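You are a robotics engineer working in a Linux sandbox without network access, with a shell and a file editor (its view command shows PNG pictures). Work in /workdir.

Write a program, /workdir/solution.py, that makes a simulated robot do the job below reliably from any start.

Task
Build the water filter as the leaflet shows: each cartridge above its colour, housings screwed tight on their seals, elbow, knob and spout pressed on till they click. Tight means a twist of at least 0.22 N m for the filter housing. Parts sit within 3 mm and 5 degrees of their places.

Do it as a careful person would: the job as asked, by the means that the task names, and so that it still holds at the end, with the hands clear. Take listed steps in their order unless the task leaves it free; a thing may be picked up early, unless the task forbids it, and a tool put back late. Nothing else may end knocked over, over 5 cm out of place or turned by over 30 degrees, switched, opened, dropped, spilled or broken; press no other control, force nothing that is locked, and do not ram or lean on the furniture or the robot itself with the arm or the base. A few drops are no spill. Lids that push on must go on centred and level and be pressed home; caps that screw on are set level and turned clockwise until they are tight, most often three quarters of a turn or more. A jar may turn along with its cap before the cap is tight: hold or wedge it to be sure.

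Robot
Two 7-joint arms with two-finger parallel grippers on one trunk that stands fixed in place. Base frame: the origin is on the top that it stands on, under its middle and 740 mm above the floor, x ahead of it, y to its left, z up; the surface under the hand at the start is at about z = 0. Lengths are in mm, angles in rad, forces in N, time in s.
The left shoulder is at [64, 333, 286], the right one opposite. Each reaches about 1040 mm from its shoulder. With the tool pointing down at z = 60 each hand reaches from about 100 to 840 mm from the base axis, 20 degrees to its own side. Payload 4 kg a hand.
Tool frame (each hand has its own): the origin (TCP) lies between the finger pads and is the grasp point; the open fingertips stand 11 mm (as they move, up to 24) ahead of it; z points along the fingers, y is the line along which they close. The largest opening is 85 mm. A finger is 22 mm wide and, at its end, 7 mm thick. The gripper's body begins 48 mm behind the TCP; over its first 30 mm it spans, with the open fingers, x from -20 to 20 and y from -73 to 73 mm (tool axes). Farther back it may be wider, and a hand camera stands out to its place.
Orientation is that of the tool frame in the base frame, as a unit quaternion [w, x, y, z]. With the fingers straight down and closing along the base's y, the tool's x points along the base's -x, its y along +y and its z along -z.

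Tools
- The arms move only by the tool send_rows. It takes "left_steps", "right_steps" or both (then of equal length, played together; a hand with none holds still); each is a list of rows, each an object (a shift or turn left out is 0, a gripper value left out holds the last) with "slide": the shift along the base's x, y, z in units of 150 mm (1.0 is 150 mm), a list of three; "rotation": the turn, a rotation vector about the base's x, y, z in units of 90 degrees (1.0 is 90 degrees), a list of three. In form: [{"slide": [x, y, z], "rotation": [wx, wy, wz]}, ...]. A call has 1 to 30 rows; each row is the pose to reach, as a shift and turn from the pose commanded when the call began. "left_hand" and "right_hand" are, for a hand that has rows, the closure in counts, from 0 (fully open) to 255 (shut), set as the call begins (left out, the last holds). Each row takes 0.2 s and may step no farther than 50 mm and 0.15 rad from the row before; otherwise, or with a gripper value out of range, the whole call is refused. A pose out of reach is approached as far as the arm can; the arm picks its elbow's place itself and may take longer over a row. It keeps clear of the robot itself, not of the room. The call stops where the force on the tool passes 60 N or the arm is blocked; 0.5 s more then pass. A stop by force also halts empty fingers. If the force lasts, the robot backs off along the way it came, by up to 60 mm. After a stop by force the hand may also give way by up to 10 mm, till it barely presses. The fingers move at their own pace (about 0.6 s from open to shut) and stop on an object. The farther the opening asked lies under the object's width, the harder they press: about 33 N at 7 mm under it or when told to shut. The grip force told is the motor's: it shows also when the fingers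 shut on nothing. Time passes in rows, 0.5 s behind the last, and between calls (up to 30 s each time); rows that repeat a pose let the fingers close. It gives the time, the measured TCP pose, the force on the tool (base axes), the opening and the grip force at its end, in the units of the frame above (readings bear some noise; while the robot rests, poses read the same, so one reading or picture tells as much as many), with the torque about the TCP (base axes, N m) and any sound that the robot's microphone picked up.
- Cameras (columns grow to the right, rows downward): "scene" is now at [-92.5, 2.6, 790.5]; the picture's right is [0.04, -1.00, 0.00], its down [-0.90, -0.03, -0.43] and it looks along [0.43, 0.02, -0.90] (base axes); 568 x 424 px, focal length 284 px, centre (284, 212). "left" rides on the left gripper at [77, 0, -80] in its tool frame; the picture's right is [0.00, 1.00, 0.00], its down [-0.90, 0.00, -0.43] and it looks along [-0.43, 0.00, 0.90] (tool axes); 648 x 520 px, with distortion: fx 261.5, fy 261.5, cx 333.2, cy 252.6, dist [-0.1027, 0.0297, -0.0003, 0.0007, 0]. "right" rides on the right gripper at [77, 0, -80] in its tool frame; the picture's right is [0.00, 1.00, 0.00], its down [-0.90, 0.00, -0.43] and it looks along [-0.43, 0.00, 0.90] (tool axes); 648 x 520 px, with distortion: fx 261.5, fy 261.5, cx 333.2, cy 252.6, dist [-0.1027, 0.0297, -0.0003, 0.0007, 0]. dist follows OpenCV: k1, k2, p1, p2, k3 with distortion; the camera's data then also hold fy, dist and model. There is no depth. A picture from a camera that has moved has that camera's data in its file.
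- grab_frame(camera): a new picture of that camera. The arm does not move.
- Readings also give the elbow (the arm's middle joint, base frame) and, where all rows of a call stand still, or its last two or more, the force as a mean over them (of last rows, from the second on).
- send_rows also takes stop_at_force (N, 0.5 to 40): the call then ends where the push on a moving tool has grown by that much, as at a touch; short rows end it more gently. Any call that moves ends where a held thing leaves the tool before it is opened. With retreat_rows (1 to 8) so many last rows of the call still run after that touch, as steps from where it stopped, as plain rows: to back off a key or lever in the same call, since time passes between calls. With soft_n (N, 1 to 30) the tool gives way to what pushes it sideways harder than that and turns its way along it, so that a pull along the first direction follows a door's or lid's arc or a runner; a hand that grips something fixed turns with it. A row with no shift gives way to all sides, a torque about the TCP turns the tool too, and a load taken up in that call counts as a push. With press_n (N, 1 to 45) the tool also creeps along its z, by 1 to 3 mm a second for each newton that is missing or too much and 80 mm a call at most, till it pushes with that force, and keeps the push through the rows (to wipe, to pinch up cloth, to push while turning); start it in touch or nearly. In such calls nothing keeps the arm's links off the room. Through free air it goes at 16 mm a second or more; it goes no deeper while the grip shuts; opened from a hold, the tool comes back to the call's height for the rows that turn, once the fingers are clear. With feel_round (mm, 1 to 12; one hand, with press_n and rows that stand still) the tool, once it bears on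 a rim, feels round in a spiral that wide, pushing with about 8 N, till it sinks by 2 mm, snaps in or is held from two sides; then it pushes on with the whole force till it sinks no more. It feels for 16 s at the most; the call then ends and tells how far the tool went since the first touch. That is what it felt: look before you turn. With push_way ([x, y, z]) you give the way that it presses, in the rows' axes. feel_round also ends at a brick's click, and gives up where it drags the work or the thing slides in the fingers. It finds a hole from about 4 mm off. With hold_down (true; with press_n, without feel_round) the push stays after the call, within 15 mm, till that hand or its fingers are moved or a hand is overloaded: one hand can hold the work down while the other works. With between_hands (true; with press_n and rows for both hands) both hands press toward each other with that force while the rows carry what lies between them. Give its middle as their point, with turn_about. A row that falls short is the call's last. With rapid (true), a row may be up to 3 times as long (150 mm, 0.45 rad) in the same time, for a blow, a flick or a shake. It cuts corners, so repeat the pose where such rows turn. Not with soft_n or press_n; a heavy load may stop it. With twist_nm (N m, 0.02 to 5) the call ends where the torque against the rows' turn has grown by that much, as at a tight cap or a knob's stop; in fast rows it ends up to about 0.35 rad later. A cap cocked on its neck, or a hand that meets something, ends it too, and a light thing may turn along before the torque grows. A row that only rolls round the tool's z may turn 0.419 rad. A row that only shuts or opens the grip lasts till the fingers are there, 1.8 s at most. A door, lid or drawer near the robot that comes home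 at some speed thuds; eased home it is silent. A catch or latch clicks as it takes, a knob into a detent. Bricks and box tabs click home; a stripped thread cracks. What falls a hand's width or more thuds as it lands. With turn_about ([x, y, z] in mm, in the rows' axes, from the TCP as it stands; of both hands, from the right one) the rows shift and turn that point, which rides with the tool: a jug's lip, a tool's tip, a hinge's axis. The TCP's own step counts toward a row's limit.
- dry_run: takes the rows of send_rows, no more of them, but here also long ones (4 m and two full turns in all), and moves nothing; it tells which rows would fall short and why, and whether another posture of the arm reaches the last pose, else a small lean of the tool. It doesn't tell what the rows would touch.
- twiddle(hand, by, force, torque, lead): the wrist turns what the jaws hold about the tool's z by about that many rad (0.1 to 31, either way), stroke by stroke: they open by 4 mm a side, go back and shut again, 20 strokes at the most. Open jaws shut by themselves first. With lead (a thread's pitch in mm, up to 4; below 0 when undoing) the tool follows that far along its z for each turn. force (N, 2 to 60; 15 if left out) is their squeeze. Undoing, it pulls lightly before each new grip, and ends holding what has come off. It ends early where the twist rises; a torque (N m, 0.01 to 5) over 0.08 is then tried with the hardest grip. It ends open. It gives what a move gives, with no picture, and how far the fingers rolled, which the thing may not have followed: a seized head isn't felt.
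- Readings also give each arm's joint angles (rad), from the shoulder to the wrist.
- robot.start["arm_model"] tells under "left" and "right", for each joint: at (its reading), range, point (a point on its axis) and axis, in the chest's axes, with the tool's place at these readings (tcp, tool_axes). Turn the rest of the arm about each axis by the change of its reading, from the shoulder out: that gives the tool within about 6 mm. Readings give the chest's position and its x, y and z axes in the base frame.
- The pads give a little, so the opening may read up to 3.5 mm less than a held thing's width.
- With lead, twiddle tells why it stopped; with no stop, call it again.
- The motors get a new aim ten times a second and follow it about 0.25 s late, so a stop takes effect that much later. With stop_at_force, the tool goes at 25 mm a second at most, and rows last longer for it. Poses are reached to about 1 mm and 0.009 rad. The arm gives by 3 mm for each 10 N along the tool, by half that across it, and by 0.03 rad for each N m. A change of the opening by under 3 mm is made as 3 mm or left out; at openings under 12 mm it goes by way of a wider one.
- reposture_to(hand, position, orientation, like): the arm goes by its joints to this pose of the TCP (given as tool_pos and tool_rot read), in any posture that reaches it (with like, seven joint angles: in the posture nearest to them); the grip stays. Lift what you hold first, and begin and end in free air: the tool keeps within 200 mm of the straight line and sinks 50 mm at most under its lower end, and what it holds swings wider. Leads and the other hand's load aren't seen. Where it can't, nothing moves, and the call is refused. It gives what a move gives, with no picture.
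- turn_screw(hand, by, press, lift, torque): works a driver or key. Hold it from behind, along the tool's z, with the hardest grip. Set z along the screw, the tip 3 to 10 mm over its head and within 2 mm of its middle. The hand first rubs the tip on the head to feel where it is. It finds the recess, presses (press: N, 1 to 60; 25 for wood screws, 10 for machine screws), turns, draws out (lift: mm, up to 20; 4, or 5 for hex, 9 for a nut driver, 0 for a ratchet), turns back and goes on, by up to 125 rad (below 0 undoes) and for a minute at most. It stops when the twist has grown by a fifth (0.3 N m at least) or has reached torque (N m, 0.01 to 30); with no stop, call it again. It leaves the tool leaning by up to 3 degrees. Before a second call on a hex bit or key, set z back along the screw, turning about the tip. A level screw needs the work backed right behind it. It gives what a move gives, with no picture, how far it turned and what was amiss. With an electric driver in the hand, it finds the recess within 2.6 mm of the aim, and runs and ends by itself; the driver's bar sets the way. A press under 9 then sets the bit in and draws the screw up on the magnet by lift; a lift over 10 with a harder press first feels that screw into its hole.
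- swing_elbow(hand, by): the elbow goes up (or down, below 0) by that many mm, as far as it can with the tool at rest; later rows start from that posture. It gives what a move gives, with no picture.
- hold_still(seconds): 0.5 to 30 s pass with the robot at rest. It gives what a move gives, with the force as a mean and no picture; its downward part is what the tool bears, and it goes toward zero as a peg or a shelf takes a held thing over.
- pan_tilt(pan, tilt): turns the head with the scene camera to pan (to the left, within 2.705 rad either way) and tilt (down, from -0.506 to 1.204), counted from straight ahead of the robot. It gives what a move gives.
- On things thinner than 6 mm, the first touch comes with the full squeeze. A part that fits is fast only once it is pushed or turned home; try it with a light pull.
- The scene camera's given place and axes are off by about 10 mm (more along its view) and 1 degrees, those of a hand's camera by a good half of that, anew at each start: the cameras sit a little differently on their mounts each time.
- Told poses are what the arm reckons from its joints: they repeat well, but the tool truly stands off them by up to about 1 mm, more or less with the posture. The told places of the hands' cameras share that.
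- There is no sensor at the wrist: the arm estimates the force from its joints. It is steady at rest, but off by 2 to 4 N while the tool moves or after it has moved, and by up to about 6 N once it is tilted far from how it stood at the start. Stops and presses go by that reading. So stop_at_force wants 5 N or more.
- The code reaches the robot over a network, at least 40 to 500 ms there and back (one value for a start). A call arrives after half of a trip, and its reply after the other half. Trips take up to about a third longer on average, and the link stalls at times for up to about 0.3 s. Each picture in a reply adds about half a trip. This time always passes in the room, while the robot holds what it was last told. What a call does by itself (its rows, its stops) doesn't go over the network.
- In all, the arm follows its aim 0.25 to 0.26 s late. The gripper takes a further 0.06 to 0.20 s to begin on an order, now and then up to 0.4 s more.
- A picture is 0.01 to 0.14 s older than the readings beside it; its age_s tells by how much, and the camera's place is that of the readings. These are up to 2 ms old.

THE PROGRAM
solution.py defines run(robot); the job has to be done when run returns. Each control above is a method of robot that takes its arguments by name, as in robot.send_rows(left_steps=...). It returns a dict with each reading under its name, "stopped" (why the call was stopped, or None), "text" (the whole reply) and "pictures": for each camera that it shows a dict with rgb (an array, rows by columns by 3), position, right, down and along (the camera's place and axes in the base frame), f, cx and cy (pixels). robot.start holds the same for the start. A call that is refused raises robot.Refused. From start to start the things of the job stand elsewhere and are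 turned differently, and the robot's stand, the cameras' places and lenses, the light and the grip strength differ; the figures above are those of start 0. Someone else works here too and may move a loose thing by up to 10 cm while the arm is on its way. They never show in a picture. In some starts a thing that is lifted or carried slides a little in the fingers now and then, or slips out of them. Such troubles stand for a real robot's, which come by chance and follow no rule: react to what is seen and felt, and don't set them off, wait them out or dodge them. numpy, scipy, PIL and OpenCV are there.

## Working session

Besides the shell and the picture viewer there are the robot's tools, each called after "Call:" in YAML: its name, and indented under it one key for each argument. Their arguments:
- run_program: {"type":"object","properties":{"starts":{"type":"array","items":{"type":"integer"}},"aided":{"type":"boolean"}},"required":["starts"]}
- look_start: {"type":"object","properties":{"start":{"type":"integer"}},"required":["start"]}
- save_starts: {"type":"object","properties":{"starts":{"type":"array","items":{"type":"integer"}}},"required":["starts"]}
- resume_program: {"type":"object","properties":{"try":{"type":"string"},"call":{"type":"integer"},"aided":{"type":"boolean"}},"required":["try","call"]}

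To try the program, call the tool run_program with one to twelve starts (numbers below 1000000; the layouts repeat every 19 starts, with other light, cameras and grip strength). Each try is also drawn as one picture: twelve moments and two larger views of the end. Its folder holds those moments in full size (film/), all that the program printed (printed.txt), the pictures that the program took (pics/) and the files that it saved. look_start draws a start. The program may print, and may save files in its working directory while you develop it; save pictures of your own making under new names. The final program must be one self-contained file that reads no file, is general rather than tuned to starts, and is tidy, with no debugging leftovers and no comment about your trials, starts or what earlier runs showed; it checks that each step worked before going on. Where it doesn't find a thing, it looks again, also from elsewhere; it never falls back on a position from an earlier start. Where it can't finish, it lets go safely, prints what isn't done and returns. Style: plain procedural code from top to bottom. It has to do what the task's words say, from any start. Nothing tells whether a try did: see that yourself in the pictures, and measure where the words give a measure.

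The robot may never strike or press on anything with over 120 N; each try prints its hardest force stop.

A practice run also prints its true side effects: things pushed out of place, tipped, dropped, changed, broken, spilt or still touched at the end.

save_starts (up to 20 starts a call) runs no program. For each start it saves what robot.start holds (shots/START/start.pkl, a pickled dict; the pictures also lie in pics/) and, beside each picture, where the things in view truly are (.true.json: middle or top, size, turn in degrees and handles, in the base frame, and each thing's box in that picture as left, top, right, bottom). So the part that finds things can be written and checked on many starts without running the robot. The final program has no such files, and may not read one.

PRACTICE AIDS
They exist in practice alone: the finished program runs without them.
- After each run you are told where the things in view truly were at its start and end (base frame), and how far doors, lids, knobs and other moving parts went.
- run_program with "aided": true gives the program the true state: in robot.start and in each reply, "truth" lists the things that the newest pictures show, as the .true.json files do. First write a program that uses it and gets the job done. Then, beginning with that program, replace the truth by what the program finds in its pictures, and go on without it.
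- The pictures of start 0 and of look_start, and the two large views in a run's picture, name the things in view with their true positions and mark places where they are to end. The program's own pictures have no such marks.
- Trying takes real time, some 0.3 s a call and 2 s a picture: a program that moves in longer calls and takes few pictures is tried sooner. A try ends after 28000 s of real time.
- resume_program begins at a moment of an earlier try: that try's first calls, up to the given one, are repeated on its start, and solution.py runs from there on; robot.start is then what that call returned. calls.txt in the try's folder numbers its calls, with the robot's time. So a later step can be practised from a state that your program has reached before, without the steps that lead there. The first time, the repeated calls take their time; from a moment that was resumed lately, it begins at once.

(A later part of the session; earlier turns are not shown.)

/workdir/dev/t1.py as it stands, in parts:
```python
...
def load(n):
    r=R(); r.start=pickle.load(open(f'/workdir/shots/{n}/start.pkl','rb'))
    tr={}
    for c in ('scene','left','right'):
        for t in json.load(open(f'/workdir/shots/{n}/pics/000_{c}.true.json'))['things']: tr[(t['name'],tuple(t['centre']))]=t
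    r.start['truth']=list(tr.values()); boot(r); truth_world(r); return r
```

View /workdir/runs/068_start156/film.png

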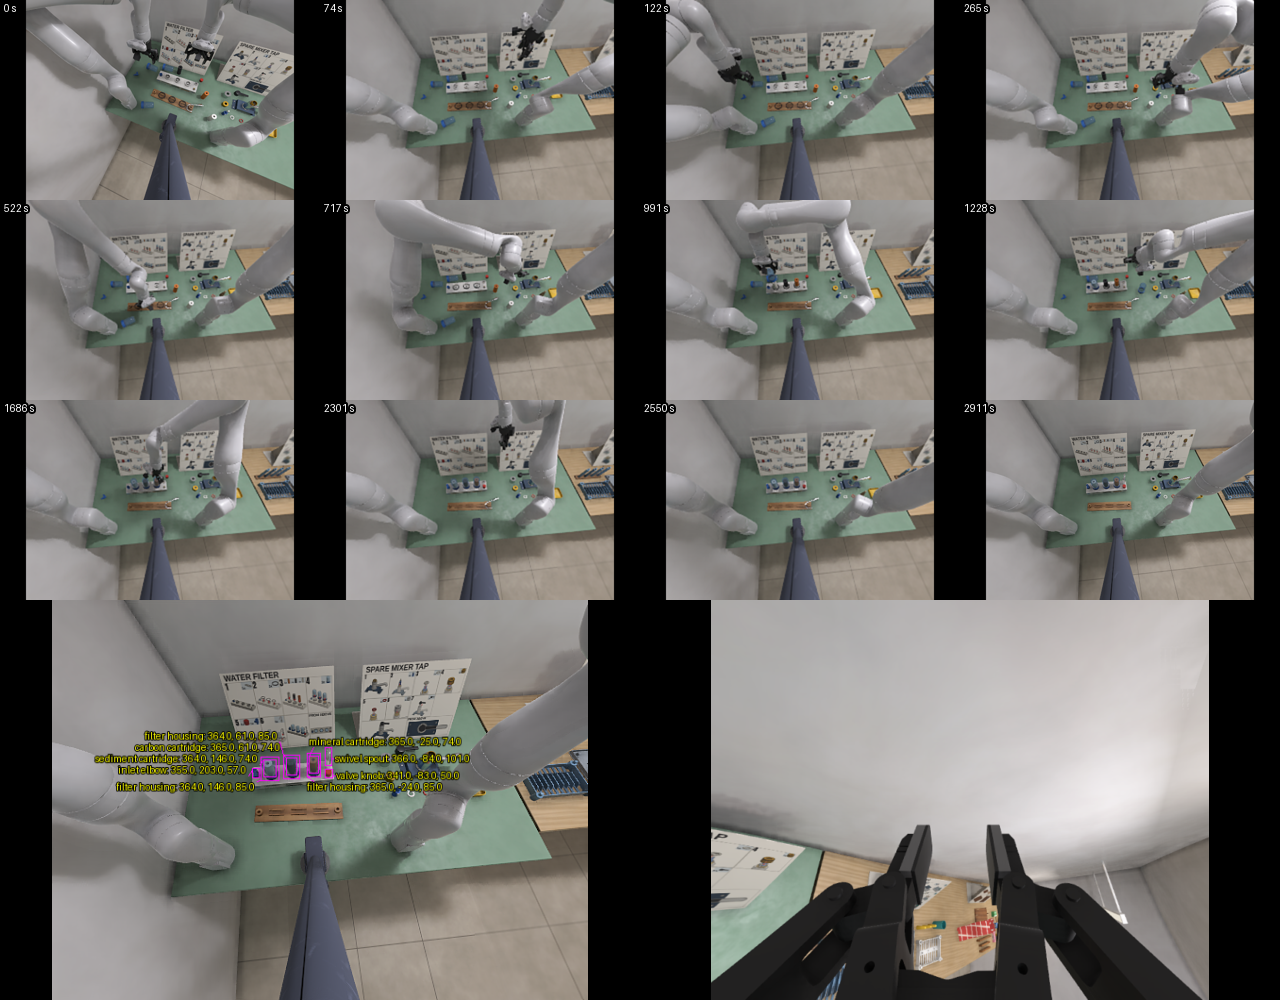

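```bash
cd /workdir/runs/068_start156; ls pics/*.png | sed 's/pics\///; s/.png//' | sort -n | awk -F_ '$1>1180' | tr '\n' ' '; echo; awk '$1>1180 && $4!="reposture_to"{printf "%s:%s ",$1,substr($4,1,4)}' calls.txt
```

```text
1185_right 1187_right 1194_right 1199_right 1208_right 1216_right 1229_right 1239_right 1243_right 1252_right 1278_right 1292_left 1302_left 1314_left 1319_left 1330_left 1355_left 1365_right 1369_right 1382_right 1392_right 1399_right 1407_right 1421_right 1432_right 1436_right 1448_right 1455_right 1478_right 1494_right 1509_right 1519_right 1525_right 1535_right 1555_right 1574_left 1585_left 1597_left 1602_left 1614_left 1634_left 1645_right 1649_right 1655_right 1673_right 1681_right 1683_right 1686_right 1688_right 1702_right 1705_right 1721_right 1734_right 1741_right 1749_right 1750_right 
1181:grab 1206:grab 1220:grab 1230:grab 1242:grab 1247:grab 1258:grab 1282:grab 1292:grab 1296:grab 1309:grab 1319:grab 1325:grab 1333:grab 1347:grab 1358:grab 1362:grab 1374:grab 1381:grab 1403:grab 1419:grab 1434:grab 1444:grab 1450:grab 1460:grab 1479:grab 1498:grab 1509:grab 1521:grab 1526:grab 1538:grab 1558:grab 1568:grab 1572:grab 1578:grab 1596:grab 1597:send 1604:grab 1605:send 1606:grab 1607:send 1608:send 1609:grab 1610:send 1611:grab 1625:grab 1626:send 1627:send 1628:grab 1629:send 1630:send 1631:send 1632:send 1633:send 1634:send 1635:send 1643:grab 1656:grab 1663:grab 1671:grab 1672:grab 
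```

```bash
cd /workdir/runs/068_start156; python - <<'E'
import glob,re,cv2,numpy as np
P=sorted(glob.glob('pics/*.png'),key=lambda p:int(p[5:].split('_')[0]))[3:]
C=[l.split() for l in open('calls.txt')]
G=[int(c[0]) for c in C if c[3]=='grab_frame']
print(len(P),len(G))
print(' '.join(f"{c[0]}:{c[3][:4]}" for c in C if 1060<int(c[0])<1185 and c[3]!='reposture_to'))
m=dict(zip(G,P)); print([(g,m[g]) for g in G if 1100<g<1210])
sel=[g for g in G if 1090<g<1210][-8:]+[1596,1604,1606,1609]
ims=[cv2.putText(cv2.imread(m[g]),str(g),(10,30),0,1,(0,0,255),2) for g in sel]
cv2.imwrite('/tmp/a.png',cv2.resize(np.vstack([np.hstack(ims[k:k+4]) for k in (0,4,8)]),None,fx=.75,fy=.75,interpolation=cv2.INTER_AREA))
E
```

```text
215 215
1068:grab 1069:send 1070:send 1071:grab 1072:send 1073:send 1074:send 1075:send 1076:send 1077:send 1078:send 1082:grab 1087:grab 1097:grab 1103:grab 1104:grab 1105:send 1118:grab 1119:send 1120:grab 1121:send 1122:send 1123:send 1124:send 1127:grab 1132:grab 1141:grab 1149:grab 1158:grab 1168:grab 1172:grab 1181:grab
[(1103, 'pics/1169_left.png'), (1104, 'pics/1170_left.png'), (1118, 'pics/1185_right.png'), (1120, 'pics/1187_right.png'), (1127, 'pics/1194_right.png'), (1132, 'pics/1199_right.png'), (1141, 'pics/1208_right.png'), (1149, 'pics/1216_right.png'), (1158, 'pics/1229_right.png'), (1168, 'pics/1239_right.png'), (1172, 'pics/1243_right.png'), (1181, 'pics/1252_right.png'), (1206, 'pics/1278_right.png')]
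```

View /tmp/a.png

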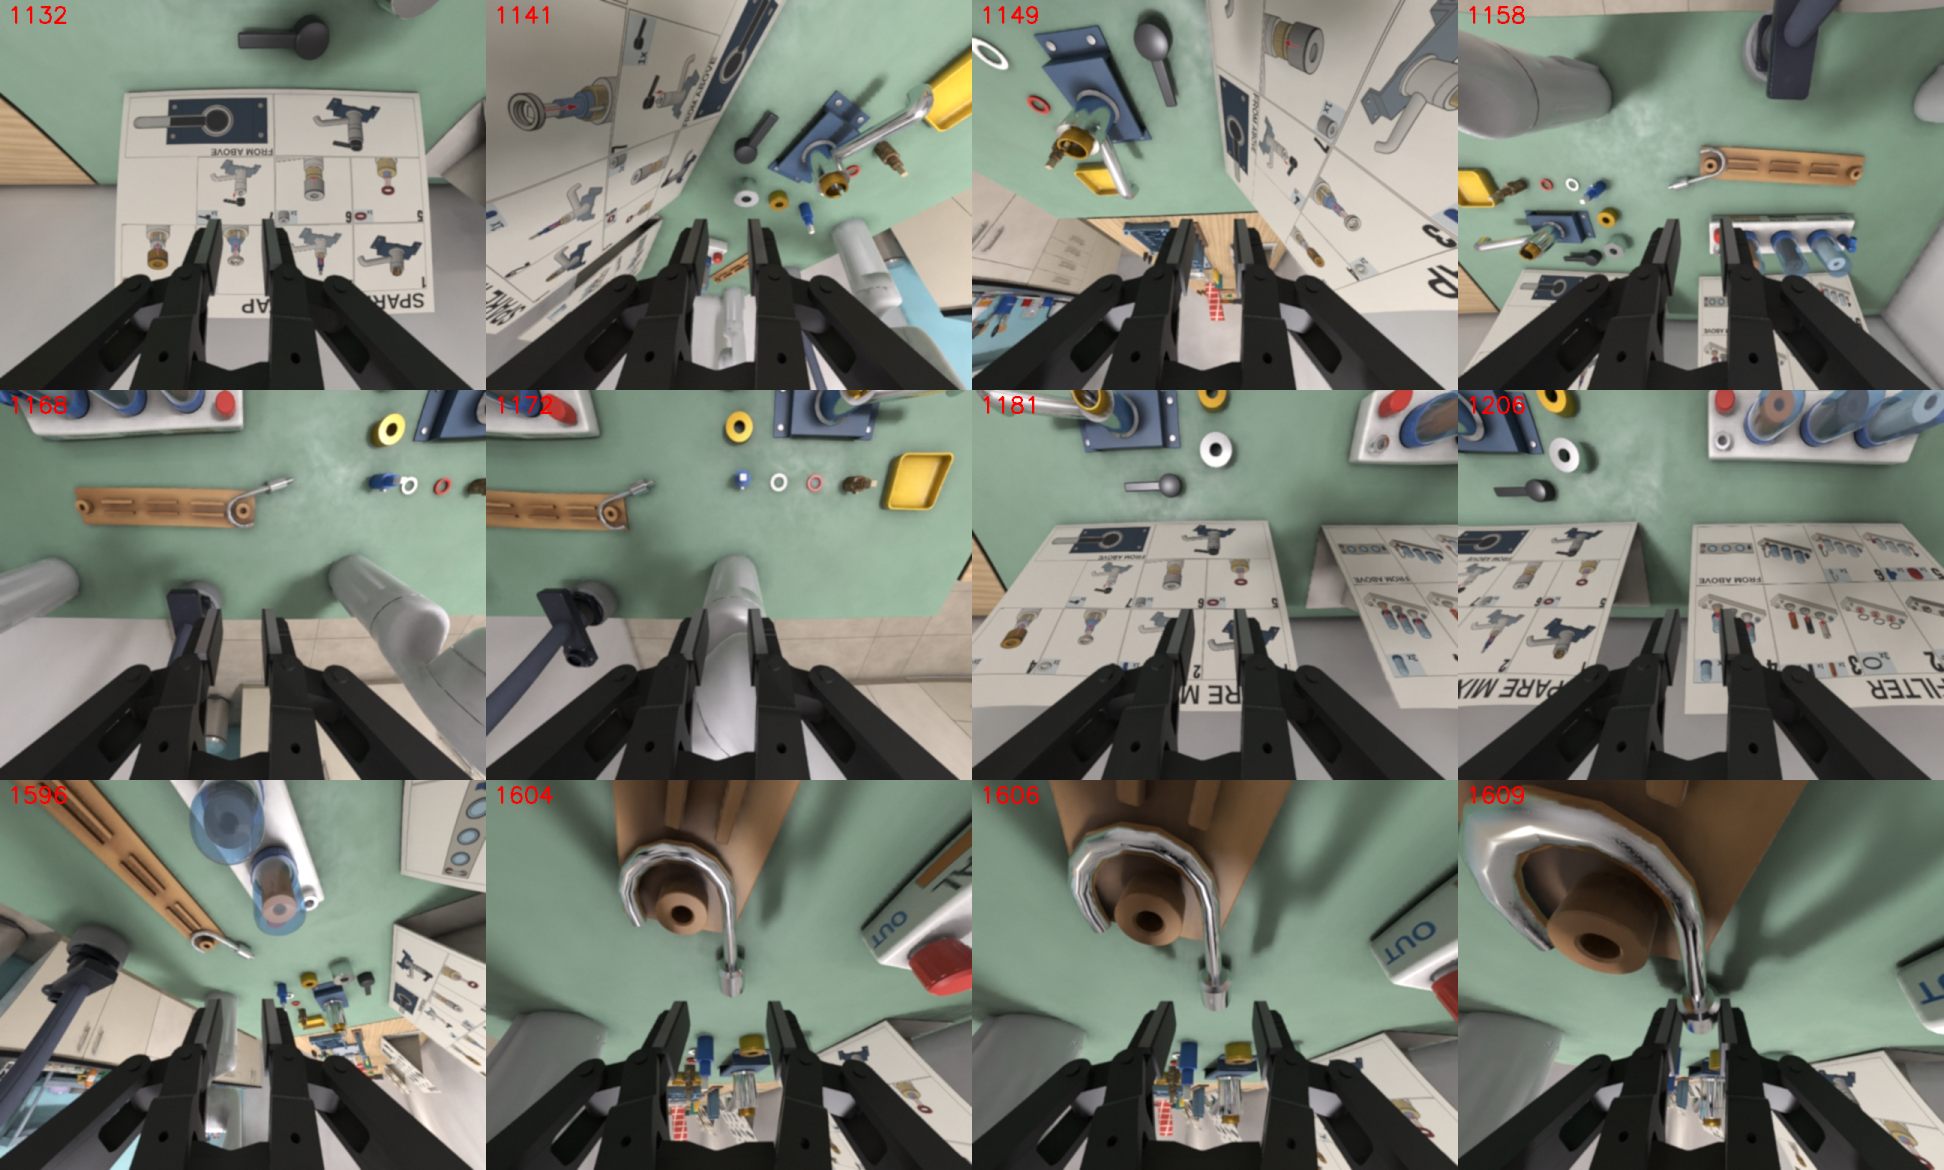

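```bash
cd /workdir/runs/068_start156; python - <<'E'
import cv2,numpy as np,json
F=['1185_right','1187_right','1194_right']
for f in F: print(json.load(open(f'pics/{f}.json')))
cv2.imwrite('/tmp/a.png',np.hstack([cv2.imread(f'pics/{f}.png') for f in F]))
E
grep -E "spout" ../067_start137/dbg.txt | cut -c1-150 | head -70
```

```text
{'position': [509.6, -583.0, 216.1], 'right': [-0.9997, -0.0241, 0.0034], 'down': [-0.0218, 0.9495, 0.3131], 'along': [-0.0108, 0.3129, -0.9497], 'f': 261.5, 'cx': 333.2, 'cy': 252.6, 'fy': 261.5, 'dist': [-0.1027, 0.0297, -0.0003, 0.0007, 0], 'model': 'radial', 'age_s': 0.041}
{'position': [520.5, -585.3, 191.9], 'right': [-0.998, -0.0147, 0.061], 'down': [0.0055, 0.9477, 0.3191], 'along': [-0.0625, 0.3188, -0.9457], 'f': 261.5, 'cx': 333.2, 'cy': 252.6, 'fy': 261.5, 'dist': [-0.1027, 0.0297, -0.0003, 0.0007, 0], 'model': 'radial', 'age_s': 0.033}
{'position': [514.7, -486.8, 330.1], 'right': [-1.0, -0.0007, -0.0015], 'down': [-0.0013, 0.9037, 0.4283], 'along': [0.001, 0.4283, -0.9037], 'f': 261.5, 'cx': 333.2, 'cy': 252.6, 'fy': 261.5, 'dist': [-0.1027, 0.0297, -0.0003, 0.0007, 0], 'model': 'radial', 'age_s': 0.033}
 144 p144  248.6   guess 0.17 False spout 0.15 at -16.3,475.4,8.8 tilt 94.1 yaw -76.9 | err -222.3,609.4,-3.2 true tilt 89 yaw -94.0
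 144 p144  248.6   guess 0.22 False spout 0.20 at 154.2,474.1,8.8 tilt 93.6 yaw -89.0 | err -51.8,608.1,-3.2 true tilt 89 yaw -94.0
 144 p144  248.6   guess -0.02 False spout 0.17 at 1.0,519.3,8.8 tilt 94.0 yaw 99.8 | err -205.0,653.3,-3.2 true tilt 89 yaw -94.0
 144 p144  248.6   guess 0.20 False spout 0.22 at 124.6,474.1,8.7 tilt 93.7 yaw -90.2 | err -81.4,608.1,-3.3 true tilt 89 yaw -94.0
 144 p144  248.6   guess 0.22 False spout 0.19 at 52.1,479.8,8.8 tilt 93.8 yaw -91.0 | err -153.9,613.8,-3.2 true tilt 89 yaw -94.0
 144 p144  248.6   guess 0.25 False spout 0.27 at 80.9,474.4,8.7 tilt 93.0 yaw -91.2 | err -125.1,608.4,-3.3 true tilt 89 yaw -94.0
 144 p144  248.6   guess 0.42 True spout 0.58 at 511.3,-510.6,37.9 tilt 94.5 yaw 156.2 | err 305.3,-376.6,25.9 true tilt 89 yaw -94.0
 144 p144  248.6   guess 0.46 True spout 0.55 at 515.0,-512.2,34.1 tilt 88.5 yaw -169.3 | err 309.0,-378.2,22.1 true tilt 89 yaw -94.0
 144 p144  248.6   guess 0.39 True spout 0.59 at 511.1,-504.7,38.3 tilt 95.3 yaw 152.2 | err 305.1,-370.7,26.3 true tilt 89 yaw -94.0
 144 p144  248.6   guess 0.39 True spout 0.60 at 511.1,-504.8,38.4 tilt 95.2 yaw 152.4 | err 305.1,-370.8,26.4 true tilt 89 yaw -94.0
 309 p309  569.1   guess 0.19 False spout 0.20 at 54.9,477.6,8.9 tilt 94.0 yaw -95.9 | err -151.1,611.6,-3.1 true tilt 89 yaw -94.0
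 309 p309  569.1   guess 0.20 False spout 0.25 at 95.4,473.9,8.9 tilt 93.4 yaw -87.3 | err -110.6,607.9,-3.1 true tilt 89 yaw -94.0
 309 p309  569.1   guess 0.20 False spout 0.26 at 22.3,478.0,8.8 tilt 93.7 yaw -86.3 | err -183.7,612.0,-3.2 true tilt 89 yaw -94.0
 309 p309  569.1   guess 0.24 False spout 0.29 at 2.2,473.7,8.8 tilt 93.9 yaw -89.3 | err -203.8,607.7,-3.2 true tilt 89 yaw -94.0
 309 p309  569.1   guess 0.22 False spout 0.29 at -2.4,477.6,8.8 tilt 94.6 yaw -76.6 | err -208.4,611.6,-3.2 true tilt 89 yaw -94.0
 309 p309  569.1   guess 0.25 False spout 0.28 at 28.8,477.2,8.8 tilt 93.6 yaw -94.9 | err -177.2,611.2,-3.2 true tilt 89 yaw -94.0
 309 p309  569.1   guess 0.63 True spout 0.57 at 206.5,-133.7,10.7 tilt 87.1 yaw -164.0 | err 0.5,0.3,-1.3 true tilt 89 yaw -94.0
 309 p309  569.1   guess 0.54 False spout 0.55 at 205.6,-134.2,8.8 tilt 94.3 yaw -164.0 | err -0.4,-0.2,-3.2 true tilt 89 yaw -94.0
 309 p309  569.1   guess 0.62 True spout 0.56 at 206.2,-133.6,11.1 tilt 88.2 yaw -164.6 | err 0.2,0.4,-0.9 true tilt 89 yaw -94.0
 309 p309  569.1   guess 0.53 False spout 0.57 at 205.6,-134.4,8.7 tilt 94.4 yaw -163.8 | err -0.4,-0.4,-3.3 true tilt 89 yaw -94.0
 309 p309  569.1   guess 0.53 True spout 0.57 at 208.3,-133.0,3.1 tilt 85.3 yaw -165.6 | err 2.3,1.0,-8.9 true tilt 89 yaw -94.0
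 309 p309  569.1   guess 0.58 True spout 0.54 at 208.5,-134.2,17.4 tilt 92.8 yaw -163.0 | err 2.5,-0.2,5.4 true tilt 89 yaw -94.0
 309 p309  569.1 taken 1.20 True spout 0.00 at 206.5,-133.7,10.7 tilt 87.1 yaw -164.0 | err 0.5,0.3,-1.3 true tilt 89 yaw -94.0
 309 p309  569.1 found spout 0.00 at 206.5,-133.7,10.7 tilt 87.1 yaw -164.0 | err 0.5,0.3,-1.3 true tilt 89 yaw -94.0
```

View /tmp/a.png

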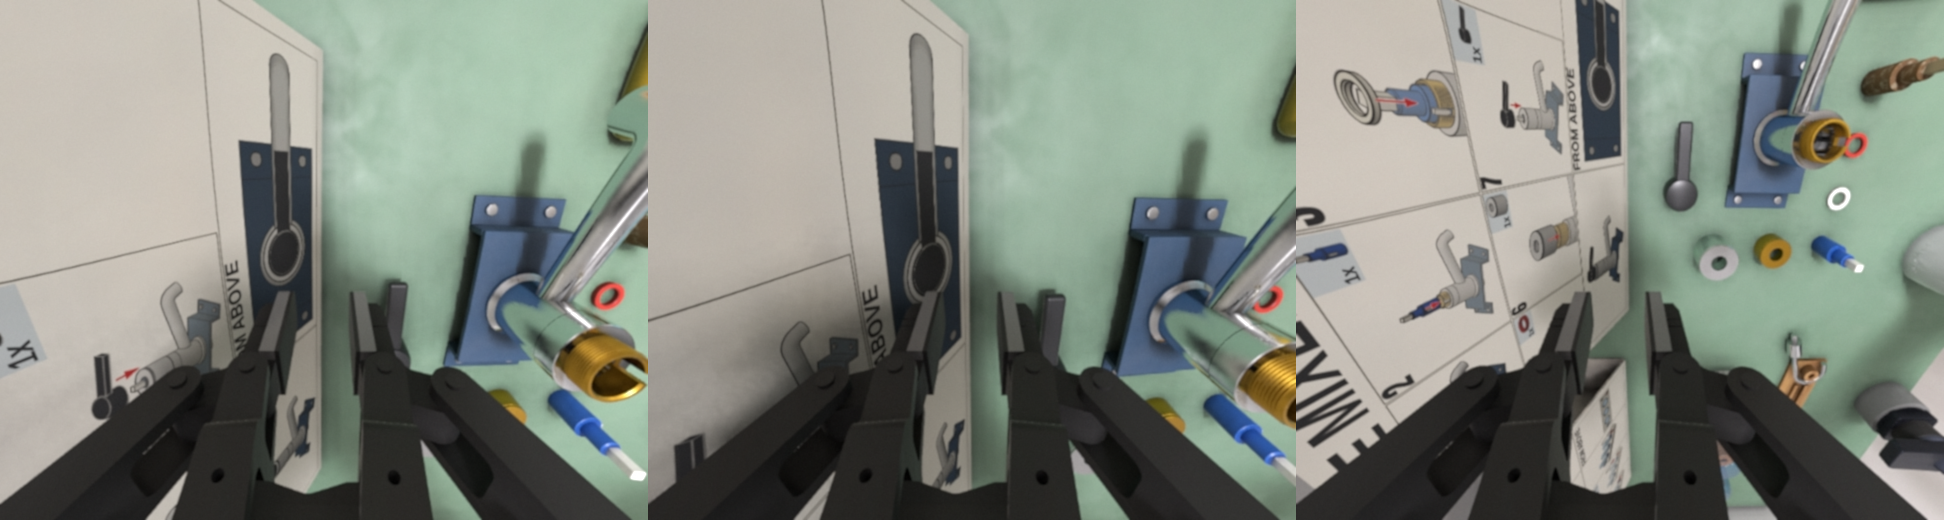

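```bash
cd /workdir/dev; cat src/34_find.py
```

```text
# ---------------------------------------------------------------- finding things

PAINTS = ("bluish", "blue", "red", "orange", "white", "black", "grey")
LEVELS = np.array([3, 8, 13, 19, 28, 44, 60, 77])  # heights at which the views are laid over each other
CELL = 2.0
LYING = {"cartridge": (40, 16.5, 0, 0), "housing": (46, 26.3, 1.7, 0), "knob": (11.5, 13.8, 0, 0),
         "elbow": (21, 8.6, 0, 0), "spout": (60, 10.1, 4, 2.3)}  # the middle, its height, the pitch and the roll


def lying(kind, side=1):
    """How a part lies on the table, with its middle over the origin and its top end towards x."""
    middle, height, pitch, roll = LYING[kind]
    return shift(z=height) @ turn("y", 90 + pitch) @ turn("z", (90 - roll) * side) @ shift(z=-middle)


def resting_poses(kind):
    """The ways in which a thing may rest, each with the turns about the vertical that look different."""
    all_round = range(0, 360, 10)
    if kind in ("base", "board"):
        return [(np.eye(4), range(-45, 46, 3))]
    if kind == "seal":
        return [(shift(z=z), [0]) for z in (0, RAIL_TOP)]
    if kind in ("elbow", "spout"):
        return [(lying(kind, side), range(0, 360, 6)) for side in (1, -1)]
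    return [(np.eye(4), [0]), (lying(kind), all_round)]


def paint_maps(view):
    """For each pixel, how surely it shows something other than the mat, and how well it matches each paint."""
    light, red, blue = np.moveaxis(view.colour, 2, 0)
    solid = np.maximum(ramp(np.hypot(red, blue), 0.05, 0.13), ramp(-light, 0.9, 1.2))
    bluish, deep = ramp(blue - red, 0.15, 0.28), ramp(blue - red, 0.42, 0.65)
    warm, pink = ramp(red - blue, 0.3, 0.45), ramp(blue, -0.12, -0.03) * ramp(red, 0.35, 0.45)
    grey = ramp(red + blue, 0.08, 0.2) * (1 - bluish) * (1 - warm)
    return np.dstack([solid, ramp(blue - red, 0.1, 0.22), deep, warm * pink, warm * (1 - pink),
                      grey * ramp(light, -0.45, -0.2), grey * ramp(-light, 0.3, 0.6), grey * ramp(light, -0.8, -0.5)])


def unexplained(view, parts):
    """A mask of the pixels that show none of these parts."""
    mask = np.ones(view.rgb.shape[:2], np.uint8)
    for part in parts:
        for piece in SHAPES[part.kind]:
            local = place(inverse(eye(view)) @ part.pose, piece.points)
            if local[:, 2].min() > 20:
                cv2.fillConvexPoly(mask, cv2.convexHull(np.rint(pixels(view, local)).astype(np.int32)), 0)
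    return cv2.erode(mask, np.ones((3, 3)))


def lay_over(views, low, high, cell, levels, known=()):
    """Adds up the views' paint maps, without the known parts, on level grids; the nearer views count more.

    Gives the sums and the weights.
    """
    x, y = np.meshgrid(np.arange(low[0], high[0], cell), np.arange(low[1], high[1], cell), indexing="ij")
    sums = np.zeros((len(levels), *x.shape, 1 + len(PAINTS)), np.float32)
    weights = np.zeros(sums.shape[:-1], np.float32)
    for view in views:
        maps, mask = paint_maps(view), unexplained(view, known)
        for k, z in enumerate(levels):
            points = np.dstack([x, y, np.full(x.shape, z)]).astype(np.float32)
            spots, seen = sight(view, points)
            seen &= sample(mask, spots) > 0
            weight = seen * np.minimum(400 ** 2 / np.square(points - eye(view)[:3, 3].astype(np.float32)).sum(-1), 1.5)
            sums[k] += sample(maps, spots) * weight[..., None]
            weights[k] += weight
    return sums, weights


def parts_found():
    return [thing for thing in S.things if thing.kind in TAKES and thing.pose is not None]


def paint_slices(views, low, high):
    """For each level, cell and paint, how well the views agree that something of that paint is there."""
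    sums, weights = lay_over(views, low, high, CELL, LEVELS, parts_found())
    means = sums / (weights[..., None] + 0.01)
    paints = ramp(means[..., :1], 0.45, 0.9) * ramp(means[..., 1:], 0.1, 0.7)
    dull = (means[0, ..., 0] > 0.6) & (means[0, ..., 1 + PAINTS.index("orange")] < 0.5)
    dull = cv2.medianBlur(dull.astype(np.uint8), 7)
    wide = cv2.morphologyEx(dull, cv2.MORPH_OPEN, np.ones((71, 71), np.uint8))  # leaflets and walls
    return SimpleNamespace(low=np.array(low), paints=paints, free=np.array([wide == 0] * len(LEVELS)))


def claim(slices, thing):
    """Marks the cells that a thing fills, so that no other thing is sought there."""
    k, i, j = np.nonzero(slices.free & (slices.paints.max(-1) > 0.05))
    points = np.c_[slices.low + CELL * np.c_[i, j], LEVELS[k]]
    gap = np.full(len(points), FAR)
    gap_to_pieces(SHAPES[thing.kind], thing.pose, points, np.zeros(len(points)), gap)
    slices.free[k, i, j] = gap > 1.5


def stencils(thing, rest):
    """For each paint of a thing, some points (x, y, level) inside that paint, the deepest first, and round it."""
    corners = place(rest, points_of(thing.kind))
    x, y = (np.arange(low - 12, high + 12, 1.5) for low, high in zip(corners.min(0)[:2], corners.max(0)[:2]))
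    cells = np.stack(np.meshgrid(x, y, np.flatnonzero(LEVELS < corners[:, 2].max() + 4)), -1).reshape(-1, 3)
    levels = cells[:, 2].astype(int)
    points = np.c_[cells[:, :2], LEVELS[levels]]
    depths = np.array([depth_field(piece, rest, points) for piece in SHAPES[thing.kind]])
    if thing.kind == "spout":  # chrome mirrors the mat, but for a streak along its top
        depths = np.array([depth_field(piece, shift(z=2) @ rest, points) + 0.5 for piece in SHAPES[thing.kind]])
        depths[1] += 5 * (depths[1] < 0.5)
    found = []
    for paint in thing.paints:
        depth = depths[np.resize(thing.paints, len(depths)) == paint].min(0)
        areas = np.bincount(levels, depth < 0.5)
        useful = areas[levels] >= 0.3 * areas.max()
        inside, around = (S.dice.permutation(np.flatnonzero(useful & test))[:100]
                          for test in (depth < 0.5, (depths.min(0) > 4) & (depth < 12)))
        found.append((paint, cells[inside[np.argsort(depth[inside])]], cells[around]))
    return found


def guesses(slices, thing):
    """The resting poses at which a thing best matches the slices, with their scores."""
    _, rows, columns = slices.free.shape
    strides = [columns, 1, rows * columns]
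    images = {paint: np.array([slices.paints[..., PAINTS.index(paint)]] * 2) for paint in thing.paints}
    for image in images.values():
        image[0] *= slices.free
    found = []
    for rest, turns in resting_poses(thing.kind):
        parts = stencils(thing, rest)
        paint, (anchor, *_), _ = parts[-1]
        seeds = np.argwhere(images[paint][0, None, int(anchor[2])] > 0.3)
        starts = S.dice.permutation(seeds)[:2500, [1, 2, 0]]
        poses = [turn("z", angle) @ shift(*-anchor[:2]) for angle in turns]
        scores = np.zeros((len(poses), len(starts)))
        for score, pose in zip(scores, poses):
            for paint, *stencil in parts:
                for image, points, weight in zip(images[paint], stencil, (1, -0.8)):
                    steps = np.rint(place(pose, points) / [CELL, CELL, 1]).astype(int) @ strides
                    score += image.take((starts @ strides)[:, None] + steps, mode="clip").mean(1) * weight / len(parts)
        for _ in range(min(3, len(starts))):
            a, b = np.unravel_index(np.argmax(scores), scores.shape)
            found.append((scores[a, b], shift(*(slices.low + CELL * starts[b, :2])) @ poses[a] @ rest))
            scores[:, np.linalg.norm(starts - starts[b], axis=1) < 25 / CELL] = -1
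    return sorted(found, key=lambda pair: -pair[0])


@cache
def probes_of(kind):
    """Places on a part's outline. Each is a point on a piece's axis, that axis, the piece's radius, the direction in
    a picture as an angle from the axis, and the piece's number."""
    probes = []
    for number, piece in enumerate(SHAPES[kind]):
        (radius, half), (axis, middle) = piece.half, piece.pose[:3, 2:].T
        count = int(half / 6) + 1
        probes += [[*middle + z * axis, *axis, radius, angle, number]
                   for z in (np.arange(count) + 0.5) * 2 * half / count - half for angle in (90, 270)]
        for end in () if piece.link else (1, -1):
            if min(depth_field(other, np.eye(4), middle + end * (half + 2) * axis) for other in SHAPES[kind]) > 0:
                probes += [[*middle + end * half * axis, *end * axis, radius, angle, number] for angle in (-45, 0, 45)]
    return np.split(np.array(probes, np.float32), [3, 6, 7, 8], 1)


def paint_images(views, thing):
    """For each view: the maps of a thing's paints, then three colours, and last a mask of what may show the thing."""
    paints = [1 + PAINTS.index(paint) for paint in thing.paints]
    return {view: np.dstack([paint_maps(view)[..., paints], view.rgb.astype(np.float32) @ CONTRAST.T,
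                             unexplained(view, parts_found()) * (cv2.resize(shade(view), view.rgb.shape[1::-1]) > 250)])
            for view in views}


def outline_scores(views, images, thing, poses, blur):
    """For each of many poses: how well a thing has its paint just inside its outline, and something else just outside.
    Poses that float, or reach into other things, score less."""
    centres, axes, radii, angles, numbers = probes_of(thing.kind)
    probe, paint = np.arange(len(radii)), numbers[:, 0].astype(int) % len(thing.paints)
    total, weight = 0, 0.5
    for view in views:
        seen_from = (inverse(eye(view)) @ poses).astype(np.float32)
        local, axis = place(seen_from, centres), axes @ np.swapaxes(seen_from[:, :3, :3], 1, 2)
        side = unit(np.cross(local, axis))
        way = np.cos(np.radians(angles)) * np.cross(side, unit(local)) + np.sin(np.radians(angles)) * side
        reach = radii * np.sqrt(np.maximum(1 - (way * axis).sum(-1, keepdims=True) ** 2, 0))
        inner, outer = (sample(images[view], pixels(view, local + way * (reach + step)), cv2.BORDER_CONSTANT)
                        for step in (-np.minimum(blur, radii), blur))
        contrast = np.linalg.norm((inner - outer)[..., -4:-1], axis=-1)
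        edge = np.maximum(1 - outer[:, probe, paint], 0.3 * ramp(contrast, 5, 25))
        total += (inner[..., -1] * inner[:, probe, paint] * (0.15 + 0.85 * edge)).mean(1)
        weight += inner[..., -1].mean(1)
    gap = room_gap(place(poses, centres[::2]), radii[::2, 0], thing, fences=False, clutter=False)
    return total / weight - 0.02 * np.maximum(gap - 3, 0) - 0.02 * np.clip(-gap - radii.max() - 1, 0, 10)


def random_poses(views, images, thing, low, high, count=24000):
    """Poses that put some bit of a thing where the views agree on its paint, close to the table or other things."""
    points = S.dice.uniform((*low, 0), (*high, 110), (min(int(np.prod(np.subtract(high, low)) / 200), 2000), 1000, 3))
    points, paint, clear, weight = points.astype(np.float32), 0, 0, 0.5
    for view in views:
        image = images[view]
        marks = np.dstack([image[..., :-4].max(-1), unexplained(view, [S.base]), np.ones(image.shape[:2], np.float32)])
        marks = sample(marks * image[..., -1:], sight(view, points)[0], cv2.BORDER_CONSTANT)
        paint, clear, weight = paint + marks[..., 0], clear + marks[..., 0] * marks[..., 1], weight + marks[..., 2]
    points, odds = points[paint > 0.55 * weight], 0.003 + (clear / weight)[paint > 0.55 * weight] ** 2
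    gap = room_gap(points[:, None], 0, thing, fences=False)
    points, odds = (v[(gap > 0) & (gap < 35)] for v in (points, odds))
    if not len(points):
        return np.zeros((0, 4, 4))
    cells = np.unique(points // 25, axis=0, return_inverse=True)[1]
    odds /= np.maximum(np.bincount(cells)[cells], 20)
    angles, poses = S.dice.uniform(0, 360, (count, 3)), np.tile(np.eye(4), (count, 1, 1))
    angles[::2, 1] = S.dice.normal(0 if thing.kind == "seal" else 90, 15, count // 2)
    poses[:, :3, :3] = Rotation.from_euler("ZYZ", angles, degrees=True).as_matrix()
    bits = S.dice.choice(probes_of(thing.kind)[0], count)
    poses[:, :3, 3] = S.dice.choice(points, count, p=odds / odds.sum()) - place(poses, bits[:, None])[:, 0]
    return poses


def fallen_guesses(views, images, thing, low, high, brood=600):
    """A few poses at which a thing may lie or lean in any way at all. They are bred from random ones."""
    centres, _, radii, *_ = probes_of(thing.kind)
    size, poses = np.linalg.norm(centres.std(0)) + radii.max() / 2, random_poses(views, images, thing, low, high)
    for blur, count in ((5, 800), (4.5, 300), (3.5, 100), (2.5, 40), (2, 4)) if len(poses) else ():
        scores = np.concatenate([outline_scores(views, images, thing, poses[k:k + 3000], blur)
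                                 for k in range(0, len(poses), 3000)])
        for _ in range(10):
            sorts = np.c_[place(poses, centres.mean(0)[None])[:, 0] // 25, np.rint(poses[:, :3, 2]),
                          np.rint(poses[:, :3, 0]) * (thing.kind not in ROUND)]
            order = np.argsort(-scores)
            firsts = np.unique(sorts[order], axis=0, return_index=True)[1]  # the best of each sort
            keep = order[np.sort(firsts)[:count]]
            scale, about = blur * S.dice.uniform(0.3, 1.2, (brood, 1)) ** 2, S.dice.choice(centres, brood)
            steps = np.tile(np.eye(4), (brood, 1, 1))
            steps[:, :3, :3] = Rotation.from_rotvec(S.dice.normal(0, (1, 1, 2), (brood, 3)) * scale / size).as_matrix()
            steps[:, :3, 3] = S.dice.normal(0, 0.7, (brood, 3)) * scale + about - place(steps, about[:, None])[:, 0]
            young = poses[keep[(S.dice.random(brood) ** 2 * len(keep)).astype(int)]] @ steps
            poses = np.vstack([poses[keep], young])
            scores = np.r_[scores[keep], outline_scores(views, images, thing, young, blur)]
    return poses[:4]


def fit_standing(views, spout, poses):
    """The best fit of the spout with its stem in a hole, at one of these poses or leaning from it toward its hook."""
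    return best_of([fit(best_views(views, pose[:3, 3], 4), spout, pose @ lean, [1, 1, 1, 5, 5, 4], (6, 4, 2, 2), pose)
                    for pose in poses for lean in (np.eye(4), shift(-1.2) @ turn("y", 5.3))])


def turned_over(kind, pose):
    return pose @ shift(z=points_of(kind)[:, 2].max()) @ turn("x", 180)


def wrong_way_round(thing, pose, views):
    """Whether the views show a knob's dark hole at the end that is taken for its top, or none at the other end."""
    if thing.kind != "knob":
        return False
    ring, votes = np.array([(np.cos(a), np.sin(a), 0) for a in np.arange(8) * np.pi / 4]), 0
    for view, (end, sign) in product(views, ((pose, 1), (turned_over(thing.kind, pose), -1))):
        spots, seen = sight(view, place(end, np.array([1.5 * ring, 9 * ring])))
        facing = end[:3, 2] @ unit(end[:3, 3] - eye(view)[:3, 3])
        if facing > 0.3 and seen.all():
            middle, edge = np.log(np.percentile(sample(view.rgb, spots)[..., 0], 25, axis=1) + 6)
            votes += sign * facing * np.clip(edge - middle - 0.33, -0.3, 0.3)
    return votes < 0


def rests_near(kind, pose):
    """The resting poses that differ little from this one."""
    found = []
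    for rest, _ in resting_poses(kind):
        rest = turn("z", heading(pose[:3, 2]) - heading(rest[:3, 2])) @ rest
        rest = shift(*(middle_of(kind, pose) - middle_of(kind, rest))[:2]) @ rest
        same_side = kind in ROUND or rest[:3, 0] @ pose[:3, 0] > 0.9
        if same_side and angle_between(rest[:3, 2], pose[:3, 2]) < 12 and apart(kind, rest, pose) < 4:
            found.append(rest)
    return found


def best_views(views, point, count):
    """The nearest views that see this point."""
    seeing = [view for view in views if sight(view, point[None])[1][0]]
    return sorted(seeing, key=lambda view: np.linalg.norm(eye(view)[:3, 3] - point))[:count]


def play_of(thing, pose, slack):
    """How freely a resting thing may be fitted: it slides and turns; the spout and a lying elbow also rest askew."""
    if thing.fallen:
        return [slack, slack, 0.7, 2, 2, 4 * slack]
    askew = thing.kind == "spout" or thing.kind == "elbow" and abs(pose[2, 2]) < 0.7
    return [slack, slack, 0.3, *[1.5] * 2, 4 * slack] if askew else [slack, slack, 0.01, 0.01, 0.01, 4 * slack]


def settle(thing, pose):
    """Takes note of a thing's pose; what sits on the base goes along with it."""
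    thing.pose = pose
    for part in S.things:
        if part.seat is not None:
            part.pose = S.base.pose @ part.seat


def confirm(thing, views, slack=3, least=0.45):
    """Fits a thing where it is thought to rest, and tells whether the views show it there."""
    play, slid = play_of(thing, thing.pose, slack), best_slide(views, thing, thing.pose, 3 + 3 * slack, 3 + 3 * slack)
    pose, share = fit(views, thing, thing.pose, play, (8, 6, 4, 3, 2, 2))
    if apart(thing.kind, slid, pose) > 1.2:
        other, more = fit(views, thing, slid, play, (4, 3, 2, 2))
        farther = apart(thing.kind, other, thing.pose) - apart(thing.kind, pose, thing.pose)
        pose, share = (other, more) if more > share + 0.04 + 0.012 * farther else (pose, share)
    note("confirm", thing, pose, share)  #dev
    if share > least:
        settle(thing, pose)
    return share > least


def match(thing, views, images, pose, fallen):
    """Fits a guess to the nearest views. In its merit, resting flat counts a little."""
    thing.fallen, near = False, best_views(views, middle_of(thing.kind, pose), 5)
    pose, share = fit(near, thing, pose, [4, 4, 4, 15, 15, 15] if fallen else play_of(thing, pose, 4))
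    if thing.kind in ("seal", "cartridge") and pose[2, 2] < 0 or wrong_way_round(thing, pose, near):
        pose = turned_over(thing.kind, pose)
    score = outline_scores(near, images, thing, pose[None], 2.5)[0]
    note(f"  guess {score:.2f} {fallen}", thing, pose, share)  #dev
    merit = (score + share + 0.08 * (not fallen)) * (share > 0.45)
    return SimpleNamespace(merit=merit, pose=pose, fallen=fallen)


def tumbled(pose):
    """The ways in which a knob may stand or lie at this place. As high as it is wide, it looks alike in all."""
    middle = shift(*middle_of("knob", pose))
    return [middle @ turn("z", angle) @ turn("y", 90 * (angle > 0)) @ shift(z=-11.5) for angle in range(0, 181, 20)]


def best_match(thing, views, slices, region):
    """The best match for a thing, or None. It is first sought resting flat, and if that leaves doubt, in any pose."""
    images, options = paint_images(views, thing), guesses(slices, thing)
    found = [match(thing, views, images, pose, False)
             for score, pose in options[:6] if score > max(0.3, options[0][0] - 0.2)]

    def best():
        return max(found, key=lambda one: one.merit)

    def try_freely(poses):
        for pose in poses:
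            found.append(match(thing, views, images, pose, True))
            found.extend([match(thing, views, images, rest, False) for rest in rests_near(thing.kind, found[-1].pose)])

    if found and best().merit > 1.15:
        if thing.kind != "knob" or best().merit > 1.55:
            if match(thing, views, images, best().pose, True).merit < best().merit - 0.03:
                return best()
        spot = middle_of(thing.kind, best().pose)
        views, region = best_views(views, spot, 5), (spot[:2] - 80, spot[:2] + 80)
    for hole in stands() + [S.base.pose @ shift(*OUTLET, 39)] if thing.kind == "spout" else ():
        if thing.last_seen is not None and np.linalg.norm(hole[:2, 3] - thing.last_seen) < 80:
            pose, share = fit_standing(views, thing, turned_round(hole, 10))
            note("  standing", thing, pose, share)  #dev
            found.append(SimpleNamespace(merit=2 * share * (share > 0.58), pose=pose, fallen=True))
    try_freely(fallen_guesses(views, images, thing, *region))
    if found and thing.kind == "knob":
        try_freely(tumbled(best().pose))
    return best() if found else None


def identify(things, views, low, high):
    """Looks for missing things in a part of the table, and sets the poses of those that are there."""
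    slices = paint_slices(views, low, high)
    for thing in S.things:
        if thing.pose is not None:
            claim(slices, thing)
    for thing in things:
        best = best_match(thing, views, slices, (low, high))
        if best and best.merit > 1.05:
            thing.pose, thing.fallen = best.pose, best.fallen
            note(f"taken {best.merit:.2f} {best.fallen}", thing, best.pose, 0)  #dev
            claim(slices, thing)


def missing():
    return [thing for thing in S.things if thing.pose is None and thing not in S.held.values()]


def seems_gone(thing, view):
    """Whether the view shows bare mat where the thing should be."""
    spots, seen = sight(view, place(thing.pose, balls_of(thing.kind)[:, :3]))
    near = np.linalg.norm(thing.pose[:3, 3] - eye(view)[:3, 3]) < 400
    return near and seen.mean() > 0.6 and sample(paint_maps(view)[..., 0], spots[None, seen]).mean() < 0.3
```

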